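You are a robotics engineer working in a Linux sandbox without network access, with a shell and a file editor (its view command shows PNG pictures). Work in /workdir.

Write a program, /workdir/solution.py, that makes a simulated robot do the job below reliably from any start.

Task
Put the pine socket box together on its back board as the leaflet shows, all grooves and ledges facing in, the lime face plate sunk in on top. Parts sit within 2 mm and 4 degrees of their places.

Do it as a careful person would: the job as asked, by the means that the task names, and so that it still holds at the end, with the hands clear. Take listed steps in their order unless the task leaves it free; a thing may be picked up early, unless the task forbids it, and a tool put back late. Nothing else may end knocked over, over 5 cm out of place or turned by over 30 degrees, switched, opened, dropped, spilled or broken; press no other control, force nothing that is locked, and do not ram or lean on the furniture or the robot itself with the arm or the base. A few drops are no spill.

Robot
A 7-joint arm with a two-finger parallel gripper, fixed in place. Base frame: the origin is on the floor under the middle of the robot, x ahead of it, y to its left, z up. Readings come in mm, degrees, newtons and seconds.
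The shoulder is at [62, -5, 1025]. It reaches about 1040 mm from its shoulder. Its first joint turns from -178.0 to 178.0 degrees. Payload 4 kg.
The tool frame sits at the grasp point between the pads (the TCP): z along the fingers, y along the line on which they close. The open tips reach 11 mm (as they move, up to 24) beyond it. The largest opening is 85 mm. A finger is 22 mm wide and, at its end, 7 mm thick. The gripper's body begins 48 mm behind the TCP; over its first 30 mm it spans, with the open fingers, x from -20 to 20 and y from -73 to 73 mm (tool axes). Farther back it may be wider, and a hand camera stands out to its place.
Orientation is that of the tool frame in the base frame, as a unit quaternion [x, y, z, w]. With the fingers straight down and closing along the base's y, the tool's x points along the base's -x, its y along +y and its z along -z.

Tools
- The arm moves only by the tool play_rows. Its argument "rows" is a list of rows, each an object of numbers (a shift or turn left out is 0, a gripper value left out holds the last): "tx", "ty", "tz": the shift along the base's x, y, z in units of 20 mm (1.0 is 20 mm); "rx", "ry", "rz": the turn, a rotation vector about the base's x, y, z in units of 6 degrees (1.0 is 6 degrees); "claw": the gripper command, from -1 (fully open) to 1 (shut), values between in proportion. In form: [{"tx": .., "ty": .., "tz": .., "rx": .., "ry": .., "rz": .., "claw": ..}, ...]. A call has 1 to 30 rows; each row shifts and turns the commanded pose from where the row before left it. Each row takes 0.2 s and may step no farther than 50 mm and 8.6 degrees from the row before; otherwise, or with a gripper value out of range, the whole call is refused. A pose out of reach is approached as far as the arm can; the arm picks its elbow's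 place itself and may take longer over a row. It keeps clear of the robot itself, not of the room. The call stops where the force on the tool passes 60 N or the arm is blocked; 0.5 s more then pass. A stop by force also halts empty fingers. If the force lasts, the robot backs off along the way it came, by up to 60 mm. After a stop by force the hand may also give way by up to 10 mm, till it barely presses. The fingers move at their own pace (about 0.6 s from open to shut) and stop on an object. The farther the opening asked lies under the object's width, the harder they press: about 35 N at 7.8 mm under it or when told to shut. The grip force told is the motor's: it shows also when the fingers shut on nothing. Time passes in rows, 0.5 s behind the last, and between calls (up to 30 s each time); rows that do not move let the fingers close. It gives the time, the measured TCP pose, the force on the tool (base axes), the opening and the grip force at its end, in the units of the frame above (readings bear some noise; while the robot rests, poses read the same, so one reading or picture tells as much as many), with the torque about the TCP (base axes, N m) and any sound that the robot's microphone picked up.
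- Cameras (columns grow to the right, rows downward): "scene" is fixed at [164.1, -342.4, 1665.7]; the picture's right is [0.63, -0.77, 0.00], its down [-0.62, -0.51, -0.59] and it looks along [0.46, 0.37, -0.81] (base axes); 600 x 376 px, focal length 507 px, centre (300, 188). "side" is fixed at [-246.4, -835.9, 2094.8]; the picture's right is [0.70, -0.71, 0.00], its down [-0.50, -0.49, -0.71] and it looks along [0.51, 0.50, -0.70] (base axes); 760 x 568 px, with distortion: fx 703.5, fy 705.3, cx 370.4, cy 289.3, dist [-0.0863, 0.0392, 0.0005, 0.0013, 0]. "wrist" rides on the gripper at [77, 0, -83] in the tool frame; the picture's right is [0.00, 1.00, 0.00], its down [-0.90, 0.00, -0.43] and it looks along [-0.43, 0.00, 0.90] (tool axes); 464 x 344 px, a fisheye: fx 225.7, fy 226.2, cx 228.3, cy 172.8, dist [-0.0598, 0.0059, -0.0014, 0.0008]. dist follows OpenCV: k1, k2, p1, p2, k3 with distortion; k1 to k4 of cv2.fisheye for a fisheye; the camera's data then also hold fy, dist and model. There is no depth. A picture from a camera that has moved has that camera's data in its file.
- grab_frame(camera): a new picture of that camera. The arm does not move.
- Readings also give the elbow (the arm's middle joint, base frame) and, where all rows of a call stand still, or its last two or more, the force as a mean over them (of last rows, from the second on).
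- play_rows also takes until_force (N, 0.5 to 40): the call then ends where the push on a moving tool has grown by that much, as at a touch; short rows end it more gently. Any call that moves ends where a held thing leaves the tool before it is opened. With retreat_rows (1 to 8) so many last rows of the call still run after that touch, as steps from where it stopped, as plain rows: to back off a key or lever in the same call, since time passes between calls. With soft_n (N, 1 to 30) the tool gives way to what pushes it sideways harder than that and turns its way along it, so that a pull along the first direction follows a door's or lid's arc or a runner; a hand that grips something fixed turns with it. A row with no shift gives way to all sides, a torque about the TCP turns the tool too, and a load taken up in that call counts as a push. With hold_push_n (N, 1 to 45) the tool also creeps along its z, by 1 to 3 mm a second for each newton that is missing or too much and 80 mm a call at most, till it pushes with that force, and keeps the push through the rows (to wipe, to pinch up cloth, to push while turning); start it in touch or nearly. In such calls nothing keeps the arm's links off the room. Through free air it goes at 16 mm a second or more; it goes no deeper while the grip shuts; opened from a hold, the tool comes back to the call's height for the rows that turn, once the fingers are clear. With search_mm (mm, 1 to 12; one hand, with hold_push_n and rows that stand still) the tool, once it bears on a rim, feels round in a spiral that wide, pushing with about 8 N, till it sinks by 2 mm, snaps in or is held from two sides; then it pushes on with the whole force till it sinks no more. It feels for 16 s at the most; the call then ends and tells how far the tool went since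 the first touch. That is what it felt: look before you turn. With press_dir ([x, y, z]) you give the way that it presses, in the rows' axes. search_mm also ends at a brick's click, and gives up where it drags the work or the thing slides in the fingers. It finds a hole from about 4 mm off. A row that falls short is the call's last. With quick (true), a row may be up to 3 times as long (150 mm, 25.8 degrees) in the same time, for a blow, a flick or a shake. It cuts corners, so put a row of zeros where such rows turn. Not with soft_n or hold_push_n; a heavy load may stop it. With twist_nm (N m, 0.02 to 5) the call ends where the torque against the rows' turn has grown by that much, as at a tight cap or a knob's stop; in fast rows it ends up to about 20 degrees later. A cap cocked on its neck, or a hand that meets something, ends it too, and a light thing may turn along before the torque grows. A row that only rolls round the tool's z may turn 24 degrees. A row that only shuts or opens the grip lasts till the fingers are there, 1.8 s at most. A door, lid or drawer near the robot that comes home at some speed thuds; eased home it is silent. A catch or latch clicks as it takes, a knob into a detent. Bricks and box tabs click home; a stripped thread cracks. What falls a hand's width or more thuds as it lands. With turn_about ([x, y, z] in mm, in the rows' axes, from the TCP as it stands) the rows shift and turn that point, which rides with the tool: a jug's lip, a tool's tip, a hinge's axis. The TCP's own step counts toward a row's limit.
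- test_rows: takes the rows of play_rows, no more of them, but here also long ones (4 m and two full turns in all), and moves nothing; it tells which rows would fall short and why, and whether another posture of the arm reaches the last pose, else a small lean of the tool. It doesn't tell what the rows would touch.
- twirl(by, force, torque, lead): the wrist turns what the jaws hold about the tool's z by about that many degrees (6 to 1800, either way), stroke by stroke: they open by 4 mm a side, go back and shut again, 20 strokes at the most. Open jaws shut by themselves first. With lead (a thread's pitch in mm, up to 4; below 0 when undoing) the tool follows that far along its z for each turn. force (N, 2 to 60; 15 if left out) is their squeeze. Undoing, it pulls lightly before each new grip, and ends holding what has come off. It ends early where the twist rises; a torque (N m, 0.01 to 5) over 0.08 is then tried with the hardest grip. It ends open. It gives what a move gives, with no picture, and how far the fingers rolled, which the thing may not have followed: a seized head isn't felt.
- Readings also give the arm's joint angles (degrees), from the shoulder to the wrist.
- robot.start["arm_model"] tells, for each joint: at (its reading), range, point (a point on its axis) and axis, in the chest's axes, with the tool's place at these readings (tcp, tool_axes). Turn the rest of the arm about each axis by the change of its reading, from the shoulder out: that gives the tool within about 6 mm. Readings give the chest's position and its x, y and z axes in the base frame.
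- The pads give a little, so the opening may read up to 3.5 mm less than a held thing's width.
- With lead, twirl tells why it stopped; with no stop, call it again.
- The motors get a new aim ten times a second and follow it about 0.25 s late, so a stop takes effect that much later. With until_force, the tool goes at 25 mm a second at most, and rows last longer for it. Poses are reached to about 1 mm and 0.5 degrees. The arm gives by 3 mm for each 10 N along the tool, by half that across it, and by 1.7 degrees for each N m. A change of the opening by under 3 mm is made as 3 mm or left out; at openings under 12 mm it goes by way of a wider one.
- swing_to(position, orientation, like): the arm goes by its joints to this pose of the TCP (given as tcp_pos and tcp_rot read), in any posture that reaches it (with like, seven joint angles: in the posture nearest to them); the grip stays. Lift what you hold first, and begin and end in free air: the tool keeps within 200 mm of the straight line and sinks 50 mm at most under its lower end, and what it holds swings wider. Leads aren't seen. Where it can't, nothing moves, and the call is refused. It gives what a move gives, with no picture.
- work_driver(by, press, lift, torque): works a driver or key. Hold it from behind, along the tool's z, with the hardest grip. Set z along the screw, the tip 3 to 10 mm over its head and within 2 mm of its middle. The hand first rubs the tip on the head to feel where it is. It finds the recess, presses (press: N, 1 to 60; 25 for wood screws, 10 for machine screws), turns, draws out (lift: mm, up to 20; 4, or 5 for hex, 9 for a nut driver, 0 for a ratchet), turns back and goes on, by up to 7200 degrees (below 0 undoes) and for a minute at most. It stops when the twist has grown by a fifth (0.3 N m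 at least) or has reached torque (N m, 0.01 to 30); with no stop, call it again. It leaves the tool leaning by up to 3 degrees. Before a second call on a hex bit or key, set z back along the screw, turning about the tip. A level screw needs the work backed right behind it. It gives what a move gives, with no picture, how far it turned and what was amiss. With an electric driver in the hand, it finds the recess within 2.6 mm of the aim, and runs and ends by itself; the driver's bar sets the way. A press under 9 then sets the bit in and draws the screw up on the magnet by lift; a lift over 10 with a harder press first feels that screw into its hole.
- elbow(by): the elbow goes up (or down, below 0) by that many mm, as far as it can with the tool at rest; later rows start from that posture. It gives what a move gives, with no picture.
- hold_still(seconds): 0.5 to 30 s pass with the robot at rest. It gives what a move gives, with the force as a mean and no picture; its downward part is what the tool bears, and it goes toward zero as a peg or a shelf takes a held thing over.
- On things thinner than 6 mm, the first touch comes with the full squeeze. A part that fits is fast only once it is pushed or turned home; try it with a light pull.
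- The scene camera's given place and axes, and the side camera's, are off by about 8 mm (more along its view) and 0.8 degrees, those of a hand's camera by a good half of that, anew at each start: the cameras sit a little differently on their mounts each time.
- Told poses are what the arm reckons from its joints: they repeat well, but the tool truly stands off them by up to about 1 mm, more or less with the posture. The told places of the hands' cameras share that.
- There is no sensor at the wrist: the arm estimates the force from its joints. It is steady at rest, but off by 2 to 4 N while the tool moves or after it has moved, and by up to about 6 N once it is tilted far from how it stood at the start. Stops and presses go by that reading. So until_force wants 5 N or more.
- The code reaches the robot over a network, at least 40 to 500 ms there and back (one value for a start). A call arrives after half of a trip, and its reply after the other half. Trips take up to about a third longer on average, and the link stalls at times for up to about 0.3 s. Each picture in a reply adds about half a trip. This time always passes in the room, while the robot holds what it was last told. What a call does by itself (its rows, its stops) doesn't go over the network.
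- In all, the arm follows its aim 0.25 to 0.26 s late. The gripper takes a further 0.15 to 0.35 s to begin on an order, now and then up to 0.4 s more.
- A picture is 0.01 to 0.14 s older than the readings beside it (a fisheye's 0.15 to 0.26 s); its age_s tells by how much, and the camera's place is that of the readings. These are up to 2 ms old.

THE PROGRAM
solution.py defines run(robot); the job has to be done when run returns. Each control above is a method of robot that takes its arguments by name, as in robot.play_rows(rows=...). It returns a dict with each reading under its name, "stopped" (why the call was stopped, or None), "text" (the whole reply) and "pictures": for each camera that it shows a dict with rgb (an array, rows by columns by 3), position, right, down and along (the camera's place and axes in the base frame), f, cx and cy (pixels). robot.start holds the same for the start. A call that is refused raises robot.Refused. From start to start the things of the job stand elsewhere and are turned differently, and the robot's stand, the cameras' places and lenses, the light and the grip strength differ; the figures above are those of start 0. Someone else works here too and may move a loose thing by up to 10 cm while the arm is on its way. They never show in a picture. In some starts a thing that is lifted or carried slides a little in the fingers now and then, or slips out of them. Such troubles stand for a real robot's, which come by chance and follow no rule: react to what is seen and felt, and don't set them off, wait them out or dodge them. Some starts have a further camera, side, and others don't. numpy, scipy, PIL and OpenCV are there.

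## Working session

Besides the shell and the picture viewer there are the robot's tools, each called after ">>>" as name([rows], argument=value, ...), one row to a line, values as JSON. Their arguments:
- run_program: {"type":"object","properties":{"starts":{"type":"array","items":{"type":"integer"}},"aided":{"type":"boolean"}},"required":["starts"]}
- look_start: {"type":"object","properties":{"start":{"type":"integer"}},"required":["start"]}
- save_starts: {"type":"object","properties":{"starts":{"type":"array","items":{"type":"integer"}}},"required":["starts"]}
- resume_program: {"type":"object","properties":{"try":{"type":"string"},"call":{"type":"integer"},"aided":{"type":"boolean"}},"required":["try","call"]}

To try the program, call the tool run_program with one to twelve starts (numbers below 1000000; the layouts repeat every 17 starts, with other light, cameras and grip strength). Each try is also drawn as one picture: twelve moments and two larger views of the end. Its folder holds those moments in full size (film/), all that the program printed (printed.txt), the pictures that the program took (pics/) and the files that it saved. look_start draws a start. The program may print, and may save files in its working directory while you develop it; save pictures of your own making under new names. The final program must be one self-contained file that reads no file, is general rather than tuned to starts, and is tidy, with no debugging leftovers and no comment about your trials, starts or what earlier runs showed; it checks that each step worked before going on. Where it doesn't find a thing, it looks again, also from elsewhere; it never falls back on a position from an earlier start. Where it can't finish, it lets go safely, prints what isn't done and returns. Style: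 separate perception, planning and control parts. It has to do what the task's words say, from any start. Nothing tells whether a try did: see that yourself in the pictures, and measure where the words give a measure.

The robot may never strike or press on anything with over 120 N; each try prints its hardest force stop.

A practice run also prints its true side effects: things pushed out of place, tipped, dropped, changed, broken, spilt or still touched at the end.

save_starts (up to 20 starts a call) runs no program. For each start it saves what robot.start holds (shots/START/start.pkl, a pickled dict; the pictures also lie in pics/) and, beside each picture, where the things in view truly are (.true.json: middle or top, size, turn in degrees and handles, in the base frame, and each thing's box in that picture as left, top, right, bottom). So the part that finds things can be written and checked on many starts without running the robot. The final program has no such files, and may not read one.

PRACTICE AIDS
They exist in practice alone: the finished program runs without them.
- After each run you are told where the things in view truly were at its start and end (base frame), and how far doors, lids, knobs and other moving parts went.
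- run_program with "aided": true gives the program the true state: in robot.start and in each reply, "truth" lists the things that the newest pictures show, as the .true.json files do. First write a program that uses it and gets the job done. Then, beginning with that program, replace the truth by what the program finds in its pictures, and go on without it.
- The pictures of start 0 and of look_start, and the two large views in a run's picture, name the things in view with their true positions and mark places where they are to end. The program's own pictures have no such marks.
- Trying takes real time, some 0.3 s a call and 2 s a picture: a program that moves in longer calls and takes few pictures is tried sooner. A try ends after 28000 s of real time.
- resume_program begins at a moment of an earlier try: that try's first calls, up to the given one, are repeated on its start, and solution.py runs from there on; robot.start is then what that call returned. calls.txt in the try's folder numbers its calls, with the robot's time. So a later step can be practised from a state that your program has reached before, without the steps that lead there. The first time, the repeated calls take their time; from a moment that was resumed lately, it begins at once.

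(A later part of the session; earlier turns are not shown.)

View /workdir/runs/028_start78/film.png

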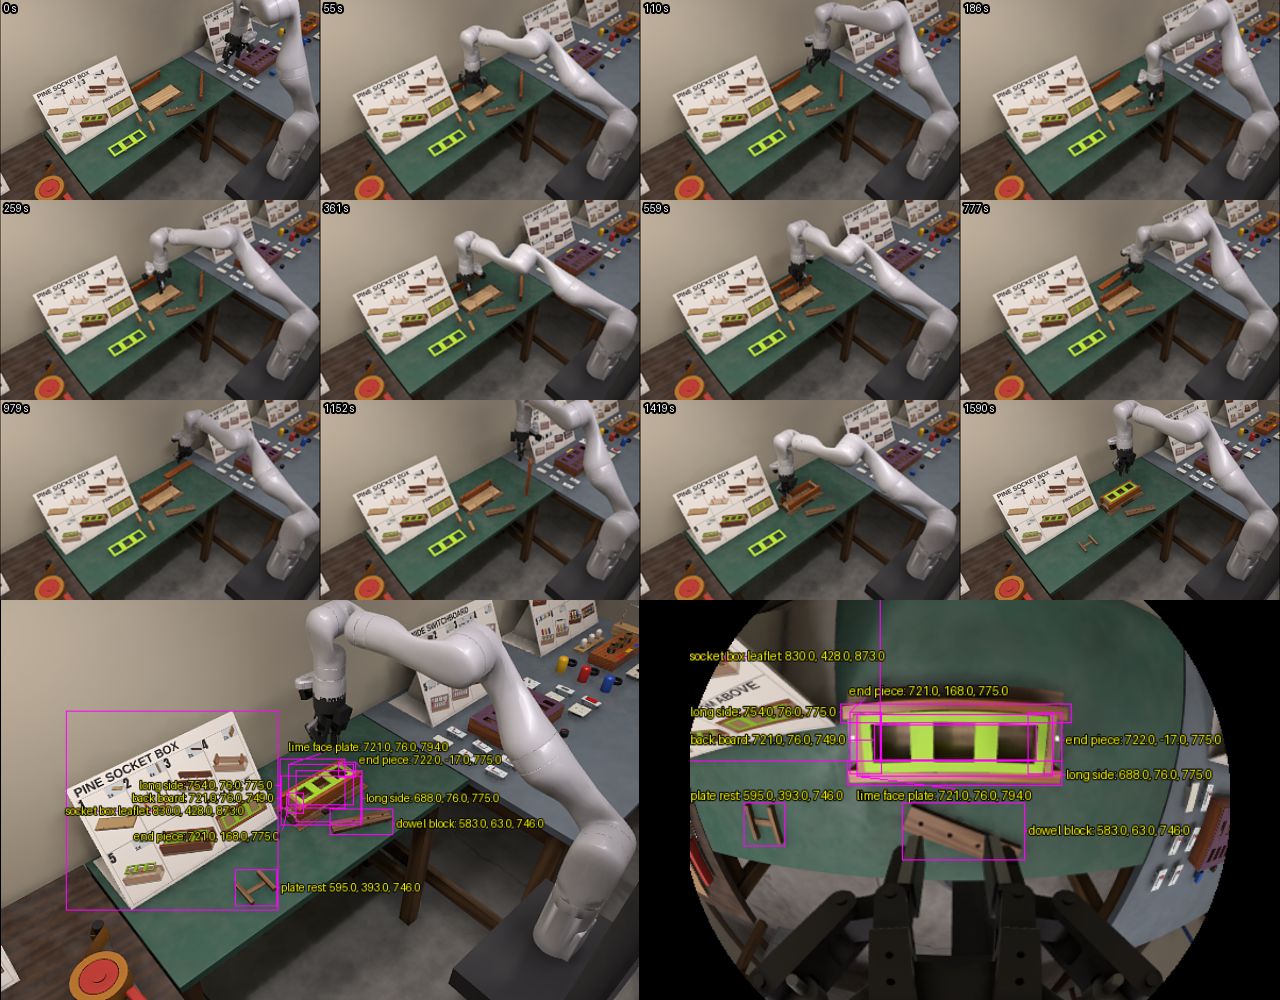

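```bash
cd /workdir; for s in 69 75; do grep -B12 -A8 "!! Setback" runs/028_start$s/log.txt | cut -c1-200 | grep -v "^    find"; echo; echo ======; done; grep -A3 -B3 "seated False" runs/028*/log.txt | cut -c1-200
```

```text
  spot dowel block True moved [ 0.17 -0.05 -0.    0.  ] 
  spot dowel block True moved [-0.38  0.16  0.    0.03] 
  pick #70 cost 1.7 w6/24 low False final True at [450.32 -42.87 782.72 177.75  -8.     0.  ]
    #72 t=180 5 {'until_force': 8} p=[450.4 -42.5 787. ] F=[-1.5  0.7 -0.3] gap=23.9  
  home_in err [-0.04 -0.19  0.07] [0.08 0.27 0.08]
    #80 t=193 16 {'until_force': 5} p=[570.6 -27.  794.6] F=[-1.4  1.1  0.3] gap=6.1 stopped in row 15: the force on the tool changed by as much as was asked; the commanded pose now lies on the r 
  down 0.8 [ 0.61  0.66  0.83 -0.33 -0.2  -0.15]
  felt -0.83
  hold v18 [ 0.65  0.1   0.   -0.    0.06  0.  ] 0.72/27 
  box [ 0.18 -0.14 -0.   -0.04] 0.96/160
    #84 t=198 8 {} p=[549.5  14.7 833.4] F=[-0.7  1.2 -0.2] gap=0.0 stopped in row 5: the held thing left the tool; the commanded pose is now the measured one 
!! Setback #84 v19 t=198 the dowel has left the fingers
  RECOVER #84 held None gap 0.0 None
MOUNT dowel #85 t=200 q=[  8.  38.  17.  89. -19.  61. -44.]
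  SEEK dowel #85 v19
    hunt dowel v19x4 0.78 [570.49 -25.23 766.9  145.62   0.28   0.  ] 
  FOUND [570.49 -25.23 766.9  145.62   0.28   0.  ] 
  spot dowel True moved [ 1.13  1.44  0.01 -0.01] 
  spot dowel True moved [-0.32 -0.05 -0.    0.06] 
  pick #106 cost 0.2 w6/24 low False final True at [ 568.94  -25.85  791.18 -154.32    0.14    0.24]

======
survey [670.33 -74.51 754.5   90.08   0.03  -0.06] [ 0.01  4.5   5.48 -0.   -0.07 -0.19] [('dowel block', array([531., -77., 120.])), ('face plate', array([524., 260., 102.])), ('long side', array([ 5
MOUNT dowel #62 t=136 q=[ 46.  43.   4.  69.  13.  54. -49.]
  spot dowel block True moved [ 0.26 -0.66  0.   -0.42] 
  spot dowel block True moved [0.03 0.36 0.   0.16] 
  pick #69 cost 0.1 w6/24 low False final True at [ 560.99 -128.42  782.79  149.99    0.     -0.  ]
    #71 t=183 5 {'until_force': 8} p=[ 560.3 -128.7  786.1] F=[0.9 0.6 1.7] gap=24.1  
  home_in err [-0.03 -0.11 -0.26] [-0.09 -0.38  0.21]
    #79 t=194 16 {'until_force': 5} p=[670.2 -74.7 809. ] F=[-0.2  0.3  1.7] gap=0.0 stopped in row 1: the held thing left the tool; the commanded pose is now the measured one 
!! Setback #79 v18 t=194 the dowel has left the fingers
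  RECOVER #79 held None gap 0.0 None
MOUNT dowel #80 t=197 q=[ -1.  50.  14.  62. -12.  69. -45.]
  SEEK dowel #80 v18
    hunt dowel v18x4 0.11 [636.97 -13.88 764.6   90.01   3.71  -2.01] 
    hunt dowel v18x8 0.75 [670.07 -74.43 769.61 169.86   0.     0.  ] 
  FOUND [670.07 -74.43 769.61 169.86   0.     0.  ] 
  spot dowel True moved [-1.09 -0.36  0.    0.13] 
  spot dowel True moved [ 0.48  0.24 -0.    0.11] 
--
  still dowel True 0.79/92
  still dowel True 0.78/92
  seated True v43 [-0.04 -0.33  0.73  0.05  2.54  0.01] 0.75/92 0.75/92 
MOUNT dowel #234 t=476 q=[-4. 46.  6. 69. -5. 66. 10.]
  spot dowel block True moved [-0.13  0.14  0.   -0.08] 
  spot dowel block True moved [-0.17 -0.02  0.    0.05] 
  pick #240 cost 0.9 w6/24 low False final True at [ 500.86  -25.13  782.79 -179.75    0.01   -0.  ]
    #242 t=490 5 {'until_force': 8} p=[500.7 -25.4 786.6] F=[-1.5  1.6  2.4] gap=24.1  
  home_in err [-0.12 -0.11  0.09] [ 0.24 -0.17  0.41]
    #250 t=502 9 {} p=[672.  -72.8 828.7] F=[-1.7  0.7  1.9] gap=0.0 stopped in row 8: the held thing left the tool; the commanded pose is now the measured one 
!! Setback #250 v46 t=502 the dowel has left the fingers
  RECOVER #250 held None gap 0.0 None
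MOUNT dowel #251 t=504 q=[-18.  53. -26.  61.  22.  71. 114.]
  SEEK dowel #251 v46
    hunt dowel v46x4 0.75 [649.15 -66.46 769.66  -3.6   -0.     0.  ] 
  FOUND [649.15 -66.46 769.66  -3.6   -0.     0.  ] 
  spot dowel True moved [-0.52  0.5  -0.   -0.08] 
  spot dowel True moved [-0.41 -0.01  0.   -0.03] 
  pick #274 cost 0.1 w6/24 low False final True at [648.25 -65.91 793.95 146.29   0.    -0.  ]

======
runs/028_start77/log.txt-  still dowel True 0.73/88
runs/028_start77/log.txt-  still dowel True 0.75/88
runs/028_start77/log.txt-  still dowel True 0.72/92
runs/028_start77/log.txt:  seated False v40 [-0.2  -0.65 -2.47  0.3   1.64  0.  ] 0.72/84 0.69/68 
runs/028_start77/log.txt-  box [-0.09  0.1   0.    0.04] 0.82/1357
runs/028_start77/log.txt-  seated True v42 [-0.16 -0.03  1.23 -0.97  1.41  0.17] 0.66/184 0.66/176 
runs/028_start77/log.txt-MOUNT long side #229 t=448 q=[-12.  55.   4.  59.  -4.  66.  16.]
```

```bash
cd /workdir && wc -l src/*.py && cat dev/b.sh && cat src/a_geometry.py src/b_fit.py
```

```text
   329 src/a_geometry.py
   228 src/b_fit.py
   214 src/c_find.py
   171 src/c_hunt.py
   531 src/d_plan.py
   130 src/e_arm.py
   534 src/f_job.py
  2137 total
cd /workdir; cat src/*.py dev/dbg.py > solution.py; python3 -m py_compile solution.py
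"""Put the pine socket box together: dowels, long sides, end pieces, face plate.

Lengths are in mm, angles in degrees, forces in N. Poses are 4 x 4 matrices.
The file has four parts: geometry, perception, planning and control.
"""
import itertools
from contextlib import suppress
from dataclasses import dataclass, field
from functools import cached_property

import cv2
import numpy as np
from numpy.linalg import inv, norm
from scipy import ndimage
from scipy.optimize import linear_sum_assignment
from scipy.spatial.transform import Rotation

# ======================================================================
# Geometry: poses, and the shapes of the kit and of the hand
# ======================================================================

UP = np.array([0.0, 0.0, 1.0])


def pose(x=0.0, y=0.0, z=0.0, yaw=0.0, pitch=0.0, roll=0.0):
    T = np.eye(4)
    T[:3, :3] = Rotation.from_euler("ZYX", [yaw, pitch, roll], degrees=True).as_matrix()
    T[:3, 3] = x, y, z
    return T


def twist(v):
    """The pose of a shift v[:3] and a rotation vector v[3:]."""
    T = np.eye(4)
    T[:3, :3] = cv2.Rodrigues(np.radians(np.array(v[3:6], float)))[0]
    T[:3, 3] = v[:3]
    return T


def untwist(T):
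    return np.r_[T[:3, 3], Rotation.from_matrix(T[:3, :3]).as_rotvec(degrees=True)]


def between(a, b, share):
    """The pose that share of the way from a to b."""
    return a @ twist(share * untwist(inv(a) @ b))


def apply(T, points):
    return np.asarray(points, float) @ T[:3, :3].T + T[:3, 3]


def shifted(T, x=0.0, y=0.0, z=0.0):
    """T moved along the base axes."""
    return pose(x, y, z) @ T


def at_height(T, z):
    return shifted(T, z=z - T[2, 3])


def yaw_of(T):
    return np.degrees(np.arctan2(-T[0, 1], T[1, 1]))


def tilt_of(T):
    return np.degrees(np.arccos(np.clip(abs(T[2, 2]), 0, 1)))


def wrap(angle):
    return (angle + 180) % 360 - 180


def unit(v):
    return v / np.maximum(norm(v, axis=-1, keepdims=True), 1e-9)


def tool_down(x, y, z, yaw):
    """Fingers straight down; at yaw 0 the hand camera is on the -x side."""
    return pose(x, y, z, yaw) @ pose(pitch=180)


# The six ways up of a box, and the half turns that leave a box where it is.
FACES = [pose(), pose(roll=90), pose(pitch=90), pose(roll=-90), pose(pitch=-90), pose(roll=180)]
HALF_TURNS = [pose(), pose(yaw=180), pose(pitch=180), pose(roll=180)]


def face_of(T, tolerance=0.5):
    """Which way up a thing lies, or None if it leans."""
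    face = max(FACES, key=lambda option: option[2, :3] @ T[2, :3])
    return face if face[2, :3] @ T[2, :3] > np.cos(np.radians(tolerance)) else None


def levelled(T):
    """The pose turned, about its origin, by the least that makes it lie on one of its faces."""
    up = T[:3, :3] @ face_of(T, 90)[2, :3]
    return T @ twist(np.r_[0, 0, 0, unit(np.cross(up, UP)) @ T[:3, :3] * np.degrees(np.arccos(min(up[2], 1)))])


def nearest_alike(T, other):
    """Of the half turns of a box at T, the one that is turned least from the other pose."""
    return min((T @ turn for turn in HALF_TURNS), key=lambda option: norm(untwist(inv(other) @ option)[3:]))


def turned(boxes, T):
    """Boxes (x0, x1, y0, y1, z0, z1) moved by a pose that turns by right angles only."""
    ends = np.stack([apply(T, boxes[:, 0::2]), apply(T, boxes[:, 1::2])], -1)
    return np.sort(ends, -1).reshape(-1, 6)


def grown(boxes, margin):
    return np.asarray(boxes, float) + np.tile([-margin, margin], 3)


class Solids:
    """Oriented boxes, made from pairs of (boxes, pose)."""

    def __init__(self, pairs):
        self.centres = np.vstack([apply(T, (b[:, 0::2] + b[:, 1::2]) / 2) for b, T in pairs])
        self.halves = np.vstack([(b[:, 1::2] - b[:, 0::2]) / 2 for b, _ in pairs])
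        self.axes = np.vstack([np.tile(T[:3, :3].T, (len(b), 1, 1)) for b, T in pairs])

    @property
    def tops(self):
        return self.centres[:, 2] + (abs(self.axes[:, :, 2]) * self.halves).sum(1)

    def gaps_to(self, other):
        """The gap to each box of the other set, by separating axes; it is negative where they overlap."""
        i, j = np.indices((len(self.centres), len(other.centres))).reshape(2, -1)
        mine, theirs = self.axes[i], other.axes[j]
        crossed = np.cross(mine[:, :, None], theirs[:, None]).reshape(-1, 9, 3)
        crossed = np.where(norm(crossed, axis=2, keepdims=True) > 1e-3, unit(crossed), mine[:, :1])
        axes = np.concatenate([mine, theirs, crossed], 1)
        apart = abs(axes @ (other.centres[j] - self.centres[i])[..., None])
        for frame, half in ((mine, self.halves[i]), (theirs, other.halves[j])):
            apart = apart - abs(axes @ frame.transpose(0, 2, 1)) @ half[..., None]
        return apart.max(1).reshape(len(self.centres), -1).min(0)

    def gap_to(self, other):
        return float(self.gaps_to(other).min())


def crossings(boxes, origins, rays):
    """How far along each ray it enters and leaves each of some boxes (x0, x1, y0, y1, z0, z1)."""
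    rays = np.where(np.abs(rays) < 1e-8, 1e-8, rays)[:, None]
    low, high = ((boxes[:, side::2] - origins[:, None]) / rays for side in (0, 1))
    return np.minimum(low, high).max(2), np.maximum(low, high).min(2)


def hidden_by(boxes, eye, points):
    """Which points a set of boxes hides from the eye."""
    enter, leave = crossings(boxes, points, unit(eye - points))
    return (np.minimum(leave, norm(eye - points, axis=1)[:, None]) > np.maximum(enter, 0.3) + 1e-6).any(1)


def along_segments(segments, step):
    """Evenly spread points on segments, with their directions."""
    points, directions = [], []
    for a, b in segments:
        a, b = np.array(a, float), np.array(b, float)
        length = norm(b - a)
        count = max(1, int((length - 2) / step))
        for t in (np.arange(count) + 0.5) / count:
            points.append(a + unit(b - a) * (1 + t * (length - 2)))
            directions.append(unit(b - a))
    return np.array(points), np.array(directions)


def circle(x, y, z, radius, count):
    angle = np.arange(count) * 2 * np.pi / count
    spokes = np.c_[np.cos(angle), np.sin(angle), np.zeros(count)]
    return np.array([x, y, z]) + radius * spokes, np.cross(UP, spokes)


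class Shape:
    """A rigid thing: boxes that fill it, and points along its visible edges."""

    def __init__(self, name, boxes, points, directions):
        self.name = name
        self.boxes = np.array(boxes, float)
        self.points, self.directions = points, directions
        self.low, self.high = self.boxes[:, 0::2].min(0), self.boxes[:, 1::2].max(0)
        self.size = self.high - self.low
        self.middle = (self.low + self.high) / 2
        self.corners = np.array(list(itertools.product(*zip(self.low, self.high))))
        self.hull = np.column_stack([self.low, self.high]).reshape(1, 6)

    @cached_property
    def filling(self):
        """Points spread through the inside."""
        counts = np.clip(self.size // 5, 2, 24).astype(int)
        ticks = [low + (np.arange(n) + 0.5) / n * size for low, size, n in zip(self.low, self.size, counts)]
        points = np.array(list(itertools.product(*ticks)))[:, None]
        return points[np.all((points >= self.boxes[:, 0::2]) & (points <= self.boxes[:, 1::2]), 2).any(1), 0]

    @cached_property
    def ribs(self):
        """The twelve edges of the hull: points along each, and the numbers of the two faces that meet in it."""
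        points, faces = [], []
        for a, b in itertools.combinations(self.corners, 2):
            if np.count_nonzero(a != b) == 1:
                points.append(np.linspace(0.88 * a + 0.12 * b, 0.12 * a + 0.88 * b, 4))
                faces.append([axis + 3 * (a[axis] == self.high[axis]) for axis in np.flatnonzero(a == b)])
        return np.array(points), np.array(faces)

    def resting(self, face, z):
        """The pose face, raised or lowered till the shape touches a top at height z."""
        return shifted(face, z=z - apply(face, self.corners)[:, 2].min())

    def outline(self, eye):
        seen = ~hidden_by(self.boxes, eye, self.points)
        return self.points[seen], self.directions[seen]


class Peg(Shape):
    """A round pin with chamfered ends; its outline depends on the viewpoint."""

    def __init__(self, name, radius, length, chamfer):
        super().__init__(name, [[-radius, radius, -radius, radius, -length / 2, length / 2]], None, None)
        self.boxes = self.boxes * [0.68, 0.68, 0.68, 0.68, 1, 1]
        self.radius, self.half, self.chamfer = radius, length / 2, chamfer

    def outline(self, eye):
        toward = unit(eye * [1, 1, 0])
        flank = np.cross(UP, toward) * self.radius
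        reach = UP * (self.half - self.chamfer)
        pieces = [along_segments([(s * flank - reach, s * flank + reach) for s in (1, -1)], 1.5)]
        for end in (1, -1):
            points, directions = circle(0, 0, end * (self.half - self.chamfer / 2),
                                        self.radius - self.chamfer / 2, 20)
            keep = (points @ toward > 0) | (end * eye[2] > self.half)
            pieces.append((points[keep], directions[keep]))
        return tuple(np.concatenate(p) for p in zip(*pieces))


class Group(Shape):
    """Several shapes, as (shape, pose) at right angles to each other, taken as one rigid thing."""

    def __init__(self, name, members):
        super().__init__(name, np.vstack([turned(shape.boxes, T) for shape, T in members]), None, None)
        self.members = members

    def outline(self, eye):
        pieces = [(shape.outline(apply(inv(T), eye)), T) for shape, T in self.members]
        points = np.vstack([apply(T, p) for (p, _), T in pieces])
        directions = np.vstack([d @ T[:3, :3].T for (_, d), T in pieces])
        seen = ~hidden_by(self.boxes, eye, points)
        return points[seen], directions[seen]


def carved(name, size, cuts=(), step=3.0, marks=()):
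    """A block about its middle, less some box-shaped cuts; marks are further edges on it."""
    whole = np.outer(size, [-0.5, 0.5]).ravel()
    limits = np.array([whole, *cuts], float)
    grid = [np.unique(limits[:, 2 * a:2 * a + 2]) for a in range(3)]
    centres = np.stack(np.meshgrid(*[(g[1:] + g[:-1]) / 2 for g in grid], indexing="ij"), -1)
    solid = np.ones(centres.shape[:3], bool)
    for cut in limits[1:]:
        solid &= ~np.all((centres > cut[0::2]) & (centres < cut[1::2]), -1)
    boxes = [np.concatenate([grid[a][cell[a]:cell[a] + 2] for a in range(3)]) for cell in np.argwhere(solid)]
    segments = []
    for a, b, c in ((0, 1, 2), (1, 0, 2), (2, 0, 1)):
        cells = np.pad(solid, 1).astype(int).transpose(a, b, c)[1:-1]
        around = cells[:, 1:, 1:] + cells[:, :-1, 1:] + cells[:, 1:, :-1] + cells[:, :-1, :-1]
        for i, j, k in np.argwhere(around % 2 == 1):
            segment = np.zeros((2, 3))
            segment[:, a], segment[:, b], segment[:, c] = grid[a][i:i + 2], grid[b][j], grid[c][k]
            segments.append(segment)
    return Shape(name, boxes, *(np.concatenate(p) for p in zip(along_segments(segments, step), *marks)))


HOLES = [(x, y) for y in (33.0, -33.0) for x in (60.0, -60.0)]


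def back_board():
    """The board's top face with its four holes; the origin lies in that face."""
    rim = [(110, 40, 0), (-110, 40, 0), (-110, -40, 0), (110, -40, 0)]
    pieces = [along_segments(zip(rim, rim[1:] + rim[:1]), 3.0)]
    pieces += [circle(x, y, 0, 2.9, 10) for x, y in HOLES]
    return Shape("back board", [[-110, 110, -40, 40, -12, 0]], *(np.concatenate(p) for p in zip(*pieces)))


# Each part is long along its x; grooves and ledges face its -y.
BOARD = back_board()
DOWEL = Peg("dowel", 3.0, 30.0, 0.8)
SIDE = carved("long side", (220, 14, 40), [[85.5, 98.5, -7, -2, -20, 20], [-98.5, -85.5, -7, -2, -20, 20],
                                            [-85.5, 85.5, -7, -3, 17, 20]],
              marks=[circle(x, 0, -20, 3.2, 10) for x in (60, -60)])
END = carved("end piece", (61, 12, 40), [[-30.5, 30.5, -6, -2, 17, 20]], step=2.0)
PLATE = carved("face plate", (179, 59, 4), [[x - 19, x + 19, -19, 19, -2, 2] for x in (-60, 0, 60)])
BLOCK = carved("dowel block", (160, 36, 12), marks=[circle(x, 0, 6, 3.3, 10) for x in (-60, -20, 20, 60)])
JIG = Group("jig", [(carved("base", (252, 112, 3)), pose(z=-13.5))]
            + [(carved("stop", size, marks=[circle(0, 0, 4.75, 3, 10)]), pose(s * x, s * y, -7.25))
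               for size, x, y in (((80, 14, 9.5), 0, 48), ((14, 60, 9.5), 118, 0)) for s in (1, -1)])
PLATE_REST = carved("plate rest", (70, 68, 12), [[-25, 25, -34, -5, -6, 6], [-25, 25, 5, 34, -6, 6],
                                                 [-25, 25, -5, 5, 0, 6]])
LEAFLET = carved("leaflet", (420, 2, 282), step=8.0)
BOARD_HEIGHT = 15.0
LEAFLET_LEAN = 20.0
HAND_CAMERA = np.array([77.0, 0.0, -83.0])


def tip_reach(gap):
    """How far the fingertips reach beyond the TCP at this opening."""
    return 24.3 - 13.0 * (gap / 85.0) ** 2.6


def hand_boxes(gap):
    """Boxes, in the tool frame, that hold the fingers, the gripper, its camera and the wrist."""
    half, tip, links = gap / 2, tip_reach(gap), 64 + 0.11 * gap
    boxes = [[-20, 20, -48, 48, -78, -48], [-14, 14, -links, links, -95, -48], [-48, 48, -48, 48, -360, -72],
             [20, 102, -25, 25, -125, -62]]
    for width, inner, outer, low in ((11, half, half + 7.5, tip), (14, half + 2, half + 17, tip - 15),
                                     (20, half, half + 17, tip - 37), (14, half, min(half + 34, links), tip - 42),
                                     (14, half, min(half + 45, links), tip - 56)):
        boxes += [[-width, width, inner, outer, -48, low], [-width, width, -outer, -inner, -48, low]]
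    return np.array(boxes, float)


def finger_shadow(gap):
    """Boxes, in the tool frame, that cover the hand in its camera's picture."""
    half, tip = gap / 2, tip_reach(gap)
    boxes = [[-45, 26, -90, 90, -150, -44]]
    for width, inner, outer, low in ((12, half - 0.5, half + 9, tip + 1), (16, half + 2, half + 24, tip - 14),
                                     (22, half + 1, half + 60, tip - 40)):
        boxes += [[-width, width, inner, outer, -60, low], [-width, width, -outer, -inner, -60, low]]
    return np.array(boxes, float)


# ======================================================================
# Perception: pictures, and fitting shapes to their edges
# ======================================================================

class HandEye:
    """Relates the hand camera's told pose to the tool.

    told pose = offset * tool * mount, and true pose = tool * mount * correction.
    """

    def __init__(self):
        self.pairs = []
        self.offset, self.mount, self.correction = np.eye(4), np.eye(4), np.eye(4)

    def solve(self):
        """Offset and mount from the recorded pairs of tool pose and told camera pose."""
        tools, cameras = (np.array(side) for side in zip(*self.pairs))
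        design = np.vstack([np.c_[np.eye(3)[:, :2], T[:3, :3]] for T in tools] + [0.05 * np.eye(5)[:2]])
        values = np.linalg.lstsq(design, np.r_[(cameras - tools)[:, :3, 3].ravel(), 0, 0], rcond=None)[0]
        self.offset, self.mount = pose(*values[:2]), pose(*values[2:])
        self.mount[:3, :3] = Rotation.from_matrix((inv(tools) @ cameras)[:, :3, :3]).mean().as_matrix()


class View:
    """A picture from the hand camera, with its fisheye lens and its told pose."""

    def __init__(self, data, hand_eye, gap):
        self.hand_eye, self.gap = hand_eye, gap
        self.image = np.asarray(data["rgb"], np.float32)
        self.told = pose(*data["position"])
        axes = np.column_stack([data["right"], data["down"], data["along"]])
        self.told[:3, :3] = Rotation.from_matrix(axes).as_matrix()
        self.focal = np.array([data["f"], data.get("fy", data["f"])])
        self.centre = np.array([data["cx"], data["cy"]])
        self.dist = np.r_[data.get("dist", ()), np.zeros(4)]

    @cached_property
    def classes(self):
        return colour_classes(self.image)

    @property
    def uncorrected(self):
        return inv(self.hand_eye.offset) @ self.told

    @property
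    def camera(self):
        return self.uncorrected @ self.hand_eye.correction

    @property
    def tool(self):
        return self.uncorrected @ inv(self.hand_eye.mount)

    def project(self, points):
        """Pixels of points given in the camera's frame."""
        k, radius = self.dist, np.hypot(points[..., 0], points[..., 1]) + 1e-9
        angle = np.arctan2(radius, points[..., 2])
        a2 = angle * angle
        scale = angle * (1 + a2 * (k[0] + a2 * (k[1] + a2 * (k[2] + a2 * k[3])))) / radius
        return points[..., :2] * scale[..., None] * self.focal + self.centre

    def pixels(self, points):
        return self.project(apply(inv(self.camera), points))

    def rays(self, pixels):
        """The directions, in the base frame, in which some pixels look."""
        xy, angles = (pixels - self.centre) / self.focal, np.linspace(0, 1.5, 300)
        radii = (self.project(np.c_[np.sin(angles), 0 * angles, np.cos(angles)]) - self.centre) / self.focal
        angle = np.interp(norm(xy, axis=1), radii[:, 0], angles)[:, None]
        return np.hstack([unit(xy) * np.sin(angle), np.cos(angle)]) @ self.camera[:3, :3].T

    def inside(self, pixels, margin=3):
        height, width = self.image.shape[:2]
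        return (np.all((pixels > margin) & (pixels < [width - 1 - margin, height - 1 - margin]), -1)
                & (norm(pixels - self.centre, axis=-1) < 0.49 * width - margin))

    def unblocked(self, points, others=()):
        """Which points neither the hand nor the other things (shape, pose) hide."""
        eye = self.camera[:3, 3]
        blockers = [(finger_shadow(self.gap), self.tool)]
        blockers += [(grown(shape.boxes, 0.2), T) for shape, T in others]
        free = np.ones(len(points), bool)
        for boxes, T in blockers:
            free &= ~hidden_by(boxes, apply(inv(T), eye), apply(inv(T), points))
        return free


def sample(image, pixels, interpolation=cv2.INTER_LINEAR):
    pixels = pixels.astype(np.float32)
    return cv2.remap(image, pixels[..., 0], pixels[..., 1], interpolation)


class EdgeProbes:
    """Colour gradients across a shape's edges where one view should show them."""

    STEP = 0.25

    def __init__(self, view, shape, T, others, reach):
        self.view = view
        to_camera = inv(view.camera) @ T
        points, directions = shape.outline(inv(to_camera)[:3, 3])
        pixels = view.project(apply(to_camera, points))
        tangents = view.project(apply(to_camera, points + directions)) - pixels
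        keep = view.inside(pixels, 4) & (norm(tangents, axis=1) > 0.15) & view.unblocked(apply(T, points), others)
        self.points, self.pixels, tangents = points[keep], pixels[keep], unit(tangents[keep])
        self.normals = tangents[:, ::-1] * [1, -1]
        self.offsets = np.arange(-reach - 1, reach + 1.01, self.STEP)
        self.strength = np.zeros((len(self.points), len(self.offsets)))
        if keep.any():
            lines = self.pixels[:, None] + self.offsets[None, :, None] * self.normals[:, None]
            colours = sum(sample(view.image, lines + k * tangents[:, None], cv2.INTER_CUBIC) for k in (-1, 0, 1)) / 3
            slope = ndimage.gaussian_filter1d(colours, 2, axis=1, order=1, mode="nearest") / self.STEP
            self.strength = norm(slope, axis=2) * view.inside(lines, 2)

    def moved(self, to_camera):
        """How far each edge point moves along its normal at another camera-from-part pose."""
        return ((self.view.project(apply(to_camera, self.points)) - self.pixels) * self.normals).sum(1)

    def nearest(self, reach):
        """Offset and strength of the likeliest edge on each probe."""
        g, rows = self.strength, np.arange(len(self.points))
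        peak = np.zeros(g.shape, bool)
        peak[:, 3:-3] = (g[:, 3:-3] > g[:, 2:-4]) & (g[:, 3:-3] >= g[:, 4:-2])
        merit = peak * np.sqrt(g) * np.exp(-0.5 * (self.offsets / (0.8 * reach)) ** 2)
        best = np.clip(merit.argmax(1), 1, len(self.offsets) - 2)
        before, top, after = g[rows, best - 1], g[rows, best], g[rows, best + 1]
        fine = np.clip(0.5 * (before - after) / np.minimum(before - 2 * top + after, -1e-6), -1, 1)
        return self.offsets[best] + self.STEP * fine, top * (merit[rows, best] > 0)


@dataclass
class Fit:
    pose: np.ndarray
    support: float  # share of the expected edge points that the pictures show
    count: int      # number of expected edge points


EDGE_FLOOR = 4.0


def adjust(probe, to_camera, sigma, reaches):
    """Robust Gauss-Newton on edge distances.

    probe(x, reach) makes the probes at the values x; to_camera(x, view) is the part's pose in that camera.
    sigma is how far each value may be from zero.
    """
    x = np.zeros(len(sigma))
    for reach in reaches:
        rows, misses, strengths = [], [], []
        for probes in probe(x, reach):
            offset, strength = probes.nearest(reach)
            steps = x + 0.01 * np.eye(len(x))
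            rows.append(np.column_stack([probes.moved(to_camera(s, probes.view)) / 0.01 for s in steps]))
            misses.append(offset)
            strengths.append(strength)
        J, miss, strength = np.vstack(rows), np.concatenate(misses), np.concatenate(strengths)
        trust = np.minimum(strength / 20, 1) * (strength > EDGE_FLOOR) / 0.6 ** 2
        step = np.zeros(len(x))
        for _ in range(6):
            weight = trust / (1 + ((miss - J @ step) / max(0.35, reach / 4)) ** 2)
            normal = J.T @ (J * weight[:, None]) + np.diag(1 / np.square(sigma))
            step = np.linalg.solve(normal, J.T @ (weight * miss) - x / np.square(sigma))
        x = x + step
    agree = np.exp(-0.5 * ((miss - J @ step) / 0.7) ** 2) * np.clip(strength / EDGE_FLOOR - 0.5, 0, 1)
    return x, (float(agree.mean()) if len(agree) else 0.0), len(agree)


def search_pose(shape, T, views, span, others=()):
    """The best match on a grid of poses within +-span (a twist in the part's frame) round T."""
    axes = np.flatnonzero(span)
    for shrink in (1.0, 0.3):
        moves = []
        for view in views:
            probes = EdgeProbes(view, shape, T, others, 0)
            moves.append(np.column_stack([probes.moved(inv(view.camera) @ T @ twist(0.01 * np.eye(6)[a])) / 0.01
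                                          for a in axes]))
        if not sum(map(len, moves)):
            break
        extent = np.percentile(np.abs(np.vstack(moves)), 90, axis=0) * np.array(span)[axes] * shrink
        counts = np.clip(np.ceil(extent / 1.2), 1, 4 if len(axes) > 3 else 9).astype(int)
        grid = np.array(list(itertools.product(*[np.linspace(-1, 1, 2 * n + 1) for n in counts])))
        trials = grid * np.array(span)[axes] * shrink
        score = -0.03 * sum(map(len, moves)) * np.square(grid).mean(1)
        width = 1 + 2 * int(max(extent / counts) / 2 / EdgeProbes.STEP)
        for view, J in zip(views, moves):
            reach = int(min(extent.sum(), 45)) + 2
            probes = EdgeProbes(view, shape, T, others, reach)
            merit = ndimage.maximum_filter1d(probes.strength / (probes.strength + 15), width, axis=1)
            index = np.rint((trials @ J.T - probes.offsets[0]) / EdgeProbes.STEP).astype(int)
            score += merit[np.arange(len(J)), np.clip(index, 0, len(probes.offsets) - 1)].sum(1)
        best = np.zeros(6)
        best[axes] = trials[score.argmax()]
        T = T @ twist(best)
    return T


def fit_pose(shape, T, views, sigma, others=(), span=None):
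    """Fit a shape to the views, starting at T; sigma and span are twists in the part's frame."""
    start = T if span is None else search_pose(shape, T, views, span, others)
    x, support, count = adjust(
        lambda x, reach: [EdgeProbes(v, shape, start @ twist(x), others, reach) for v in views],
        lambda x, view: inv(view.camera) @ start @ twist(x), np.array(sigma, float), (3, 2, 1.5, 1.5))
    return Fit(start @ twist(x), support, count)


def calibrate(hand_eye, board, views, height_known):
    """Refine the hand camera's mount and the board's pose together from views at several turns of the hand.

    The board is first fitted in each view alone; how these fits differ gives a first value of the camera's shift.
    """
    hand_eye.solve()
    sigma = np.array([20, 20, 0.02 if height_known else 20, 0.02, 0.02, 5, 5, 5, 3, 0.8, 0.8, 0.8])
    fits = [fit_pose(BOARD, board, [view], (6, 6, 6, 1, 1, 2), span=(16, 16, 8, 0, 0, 2)) for view in views]
    weights = np.repeat([fit.support ** 6 for fit in fits], 3)
    design = np.vstack([np.c_[np.eye(3), -view.camera[:3, :3]] for view in views]) * weights[:, None]
    seen = np.concatenate([(fit.pose - board)[:3, 3] for fit in fits]) * weights
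    shifts = np.linalg.solve(design.T @ design + np.diag(1 / np.square(sigma[[0, 1, 2, 6, 7, 8]])), design.T @ seen)
    board = shifted(board, *shifts[:3]) @ pose(yaw=np.median([yaw_of(inv(board) @ fit.pose) for fit in fits]))
    before = hand_eye.correction @ pose(*shifts[3:])

    def probe(x, reach):
        hand_eye.correction = before @ twist(x[6:])
        return [EdgeProbes(v, BOARD, board @ twist(x[:6]), (), reach) for v in views]

    x, support, count = adjust(
        probe, lambda x, view: inv(view.uncorrected @ before @ twist(x[6:])) @ board @ twist(x[:6]),
        sigma, (6, 4, 3, 2, 2, 1.5, 1.5))
    hand_eye.correction = before @ twist(x[6:])
    return Fit(board @ twist(x[:6]), support, count)
```

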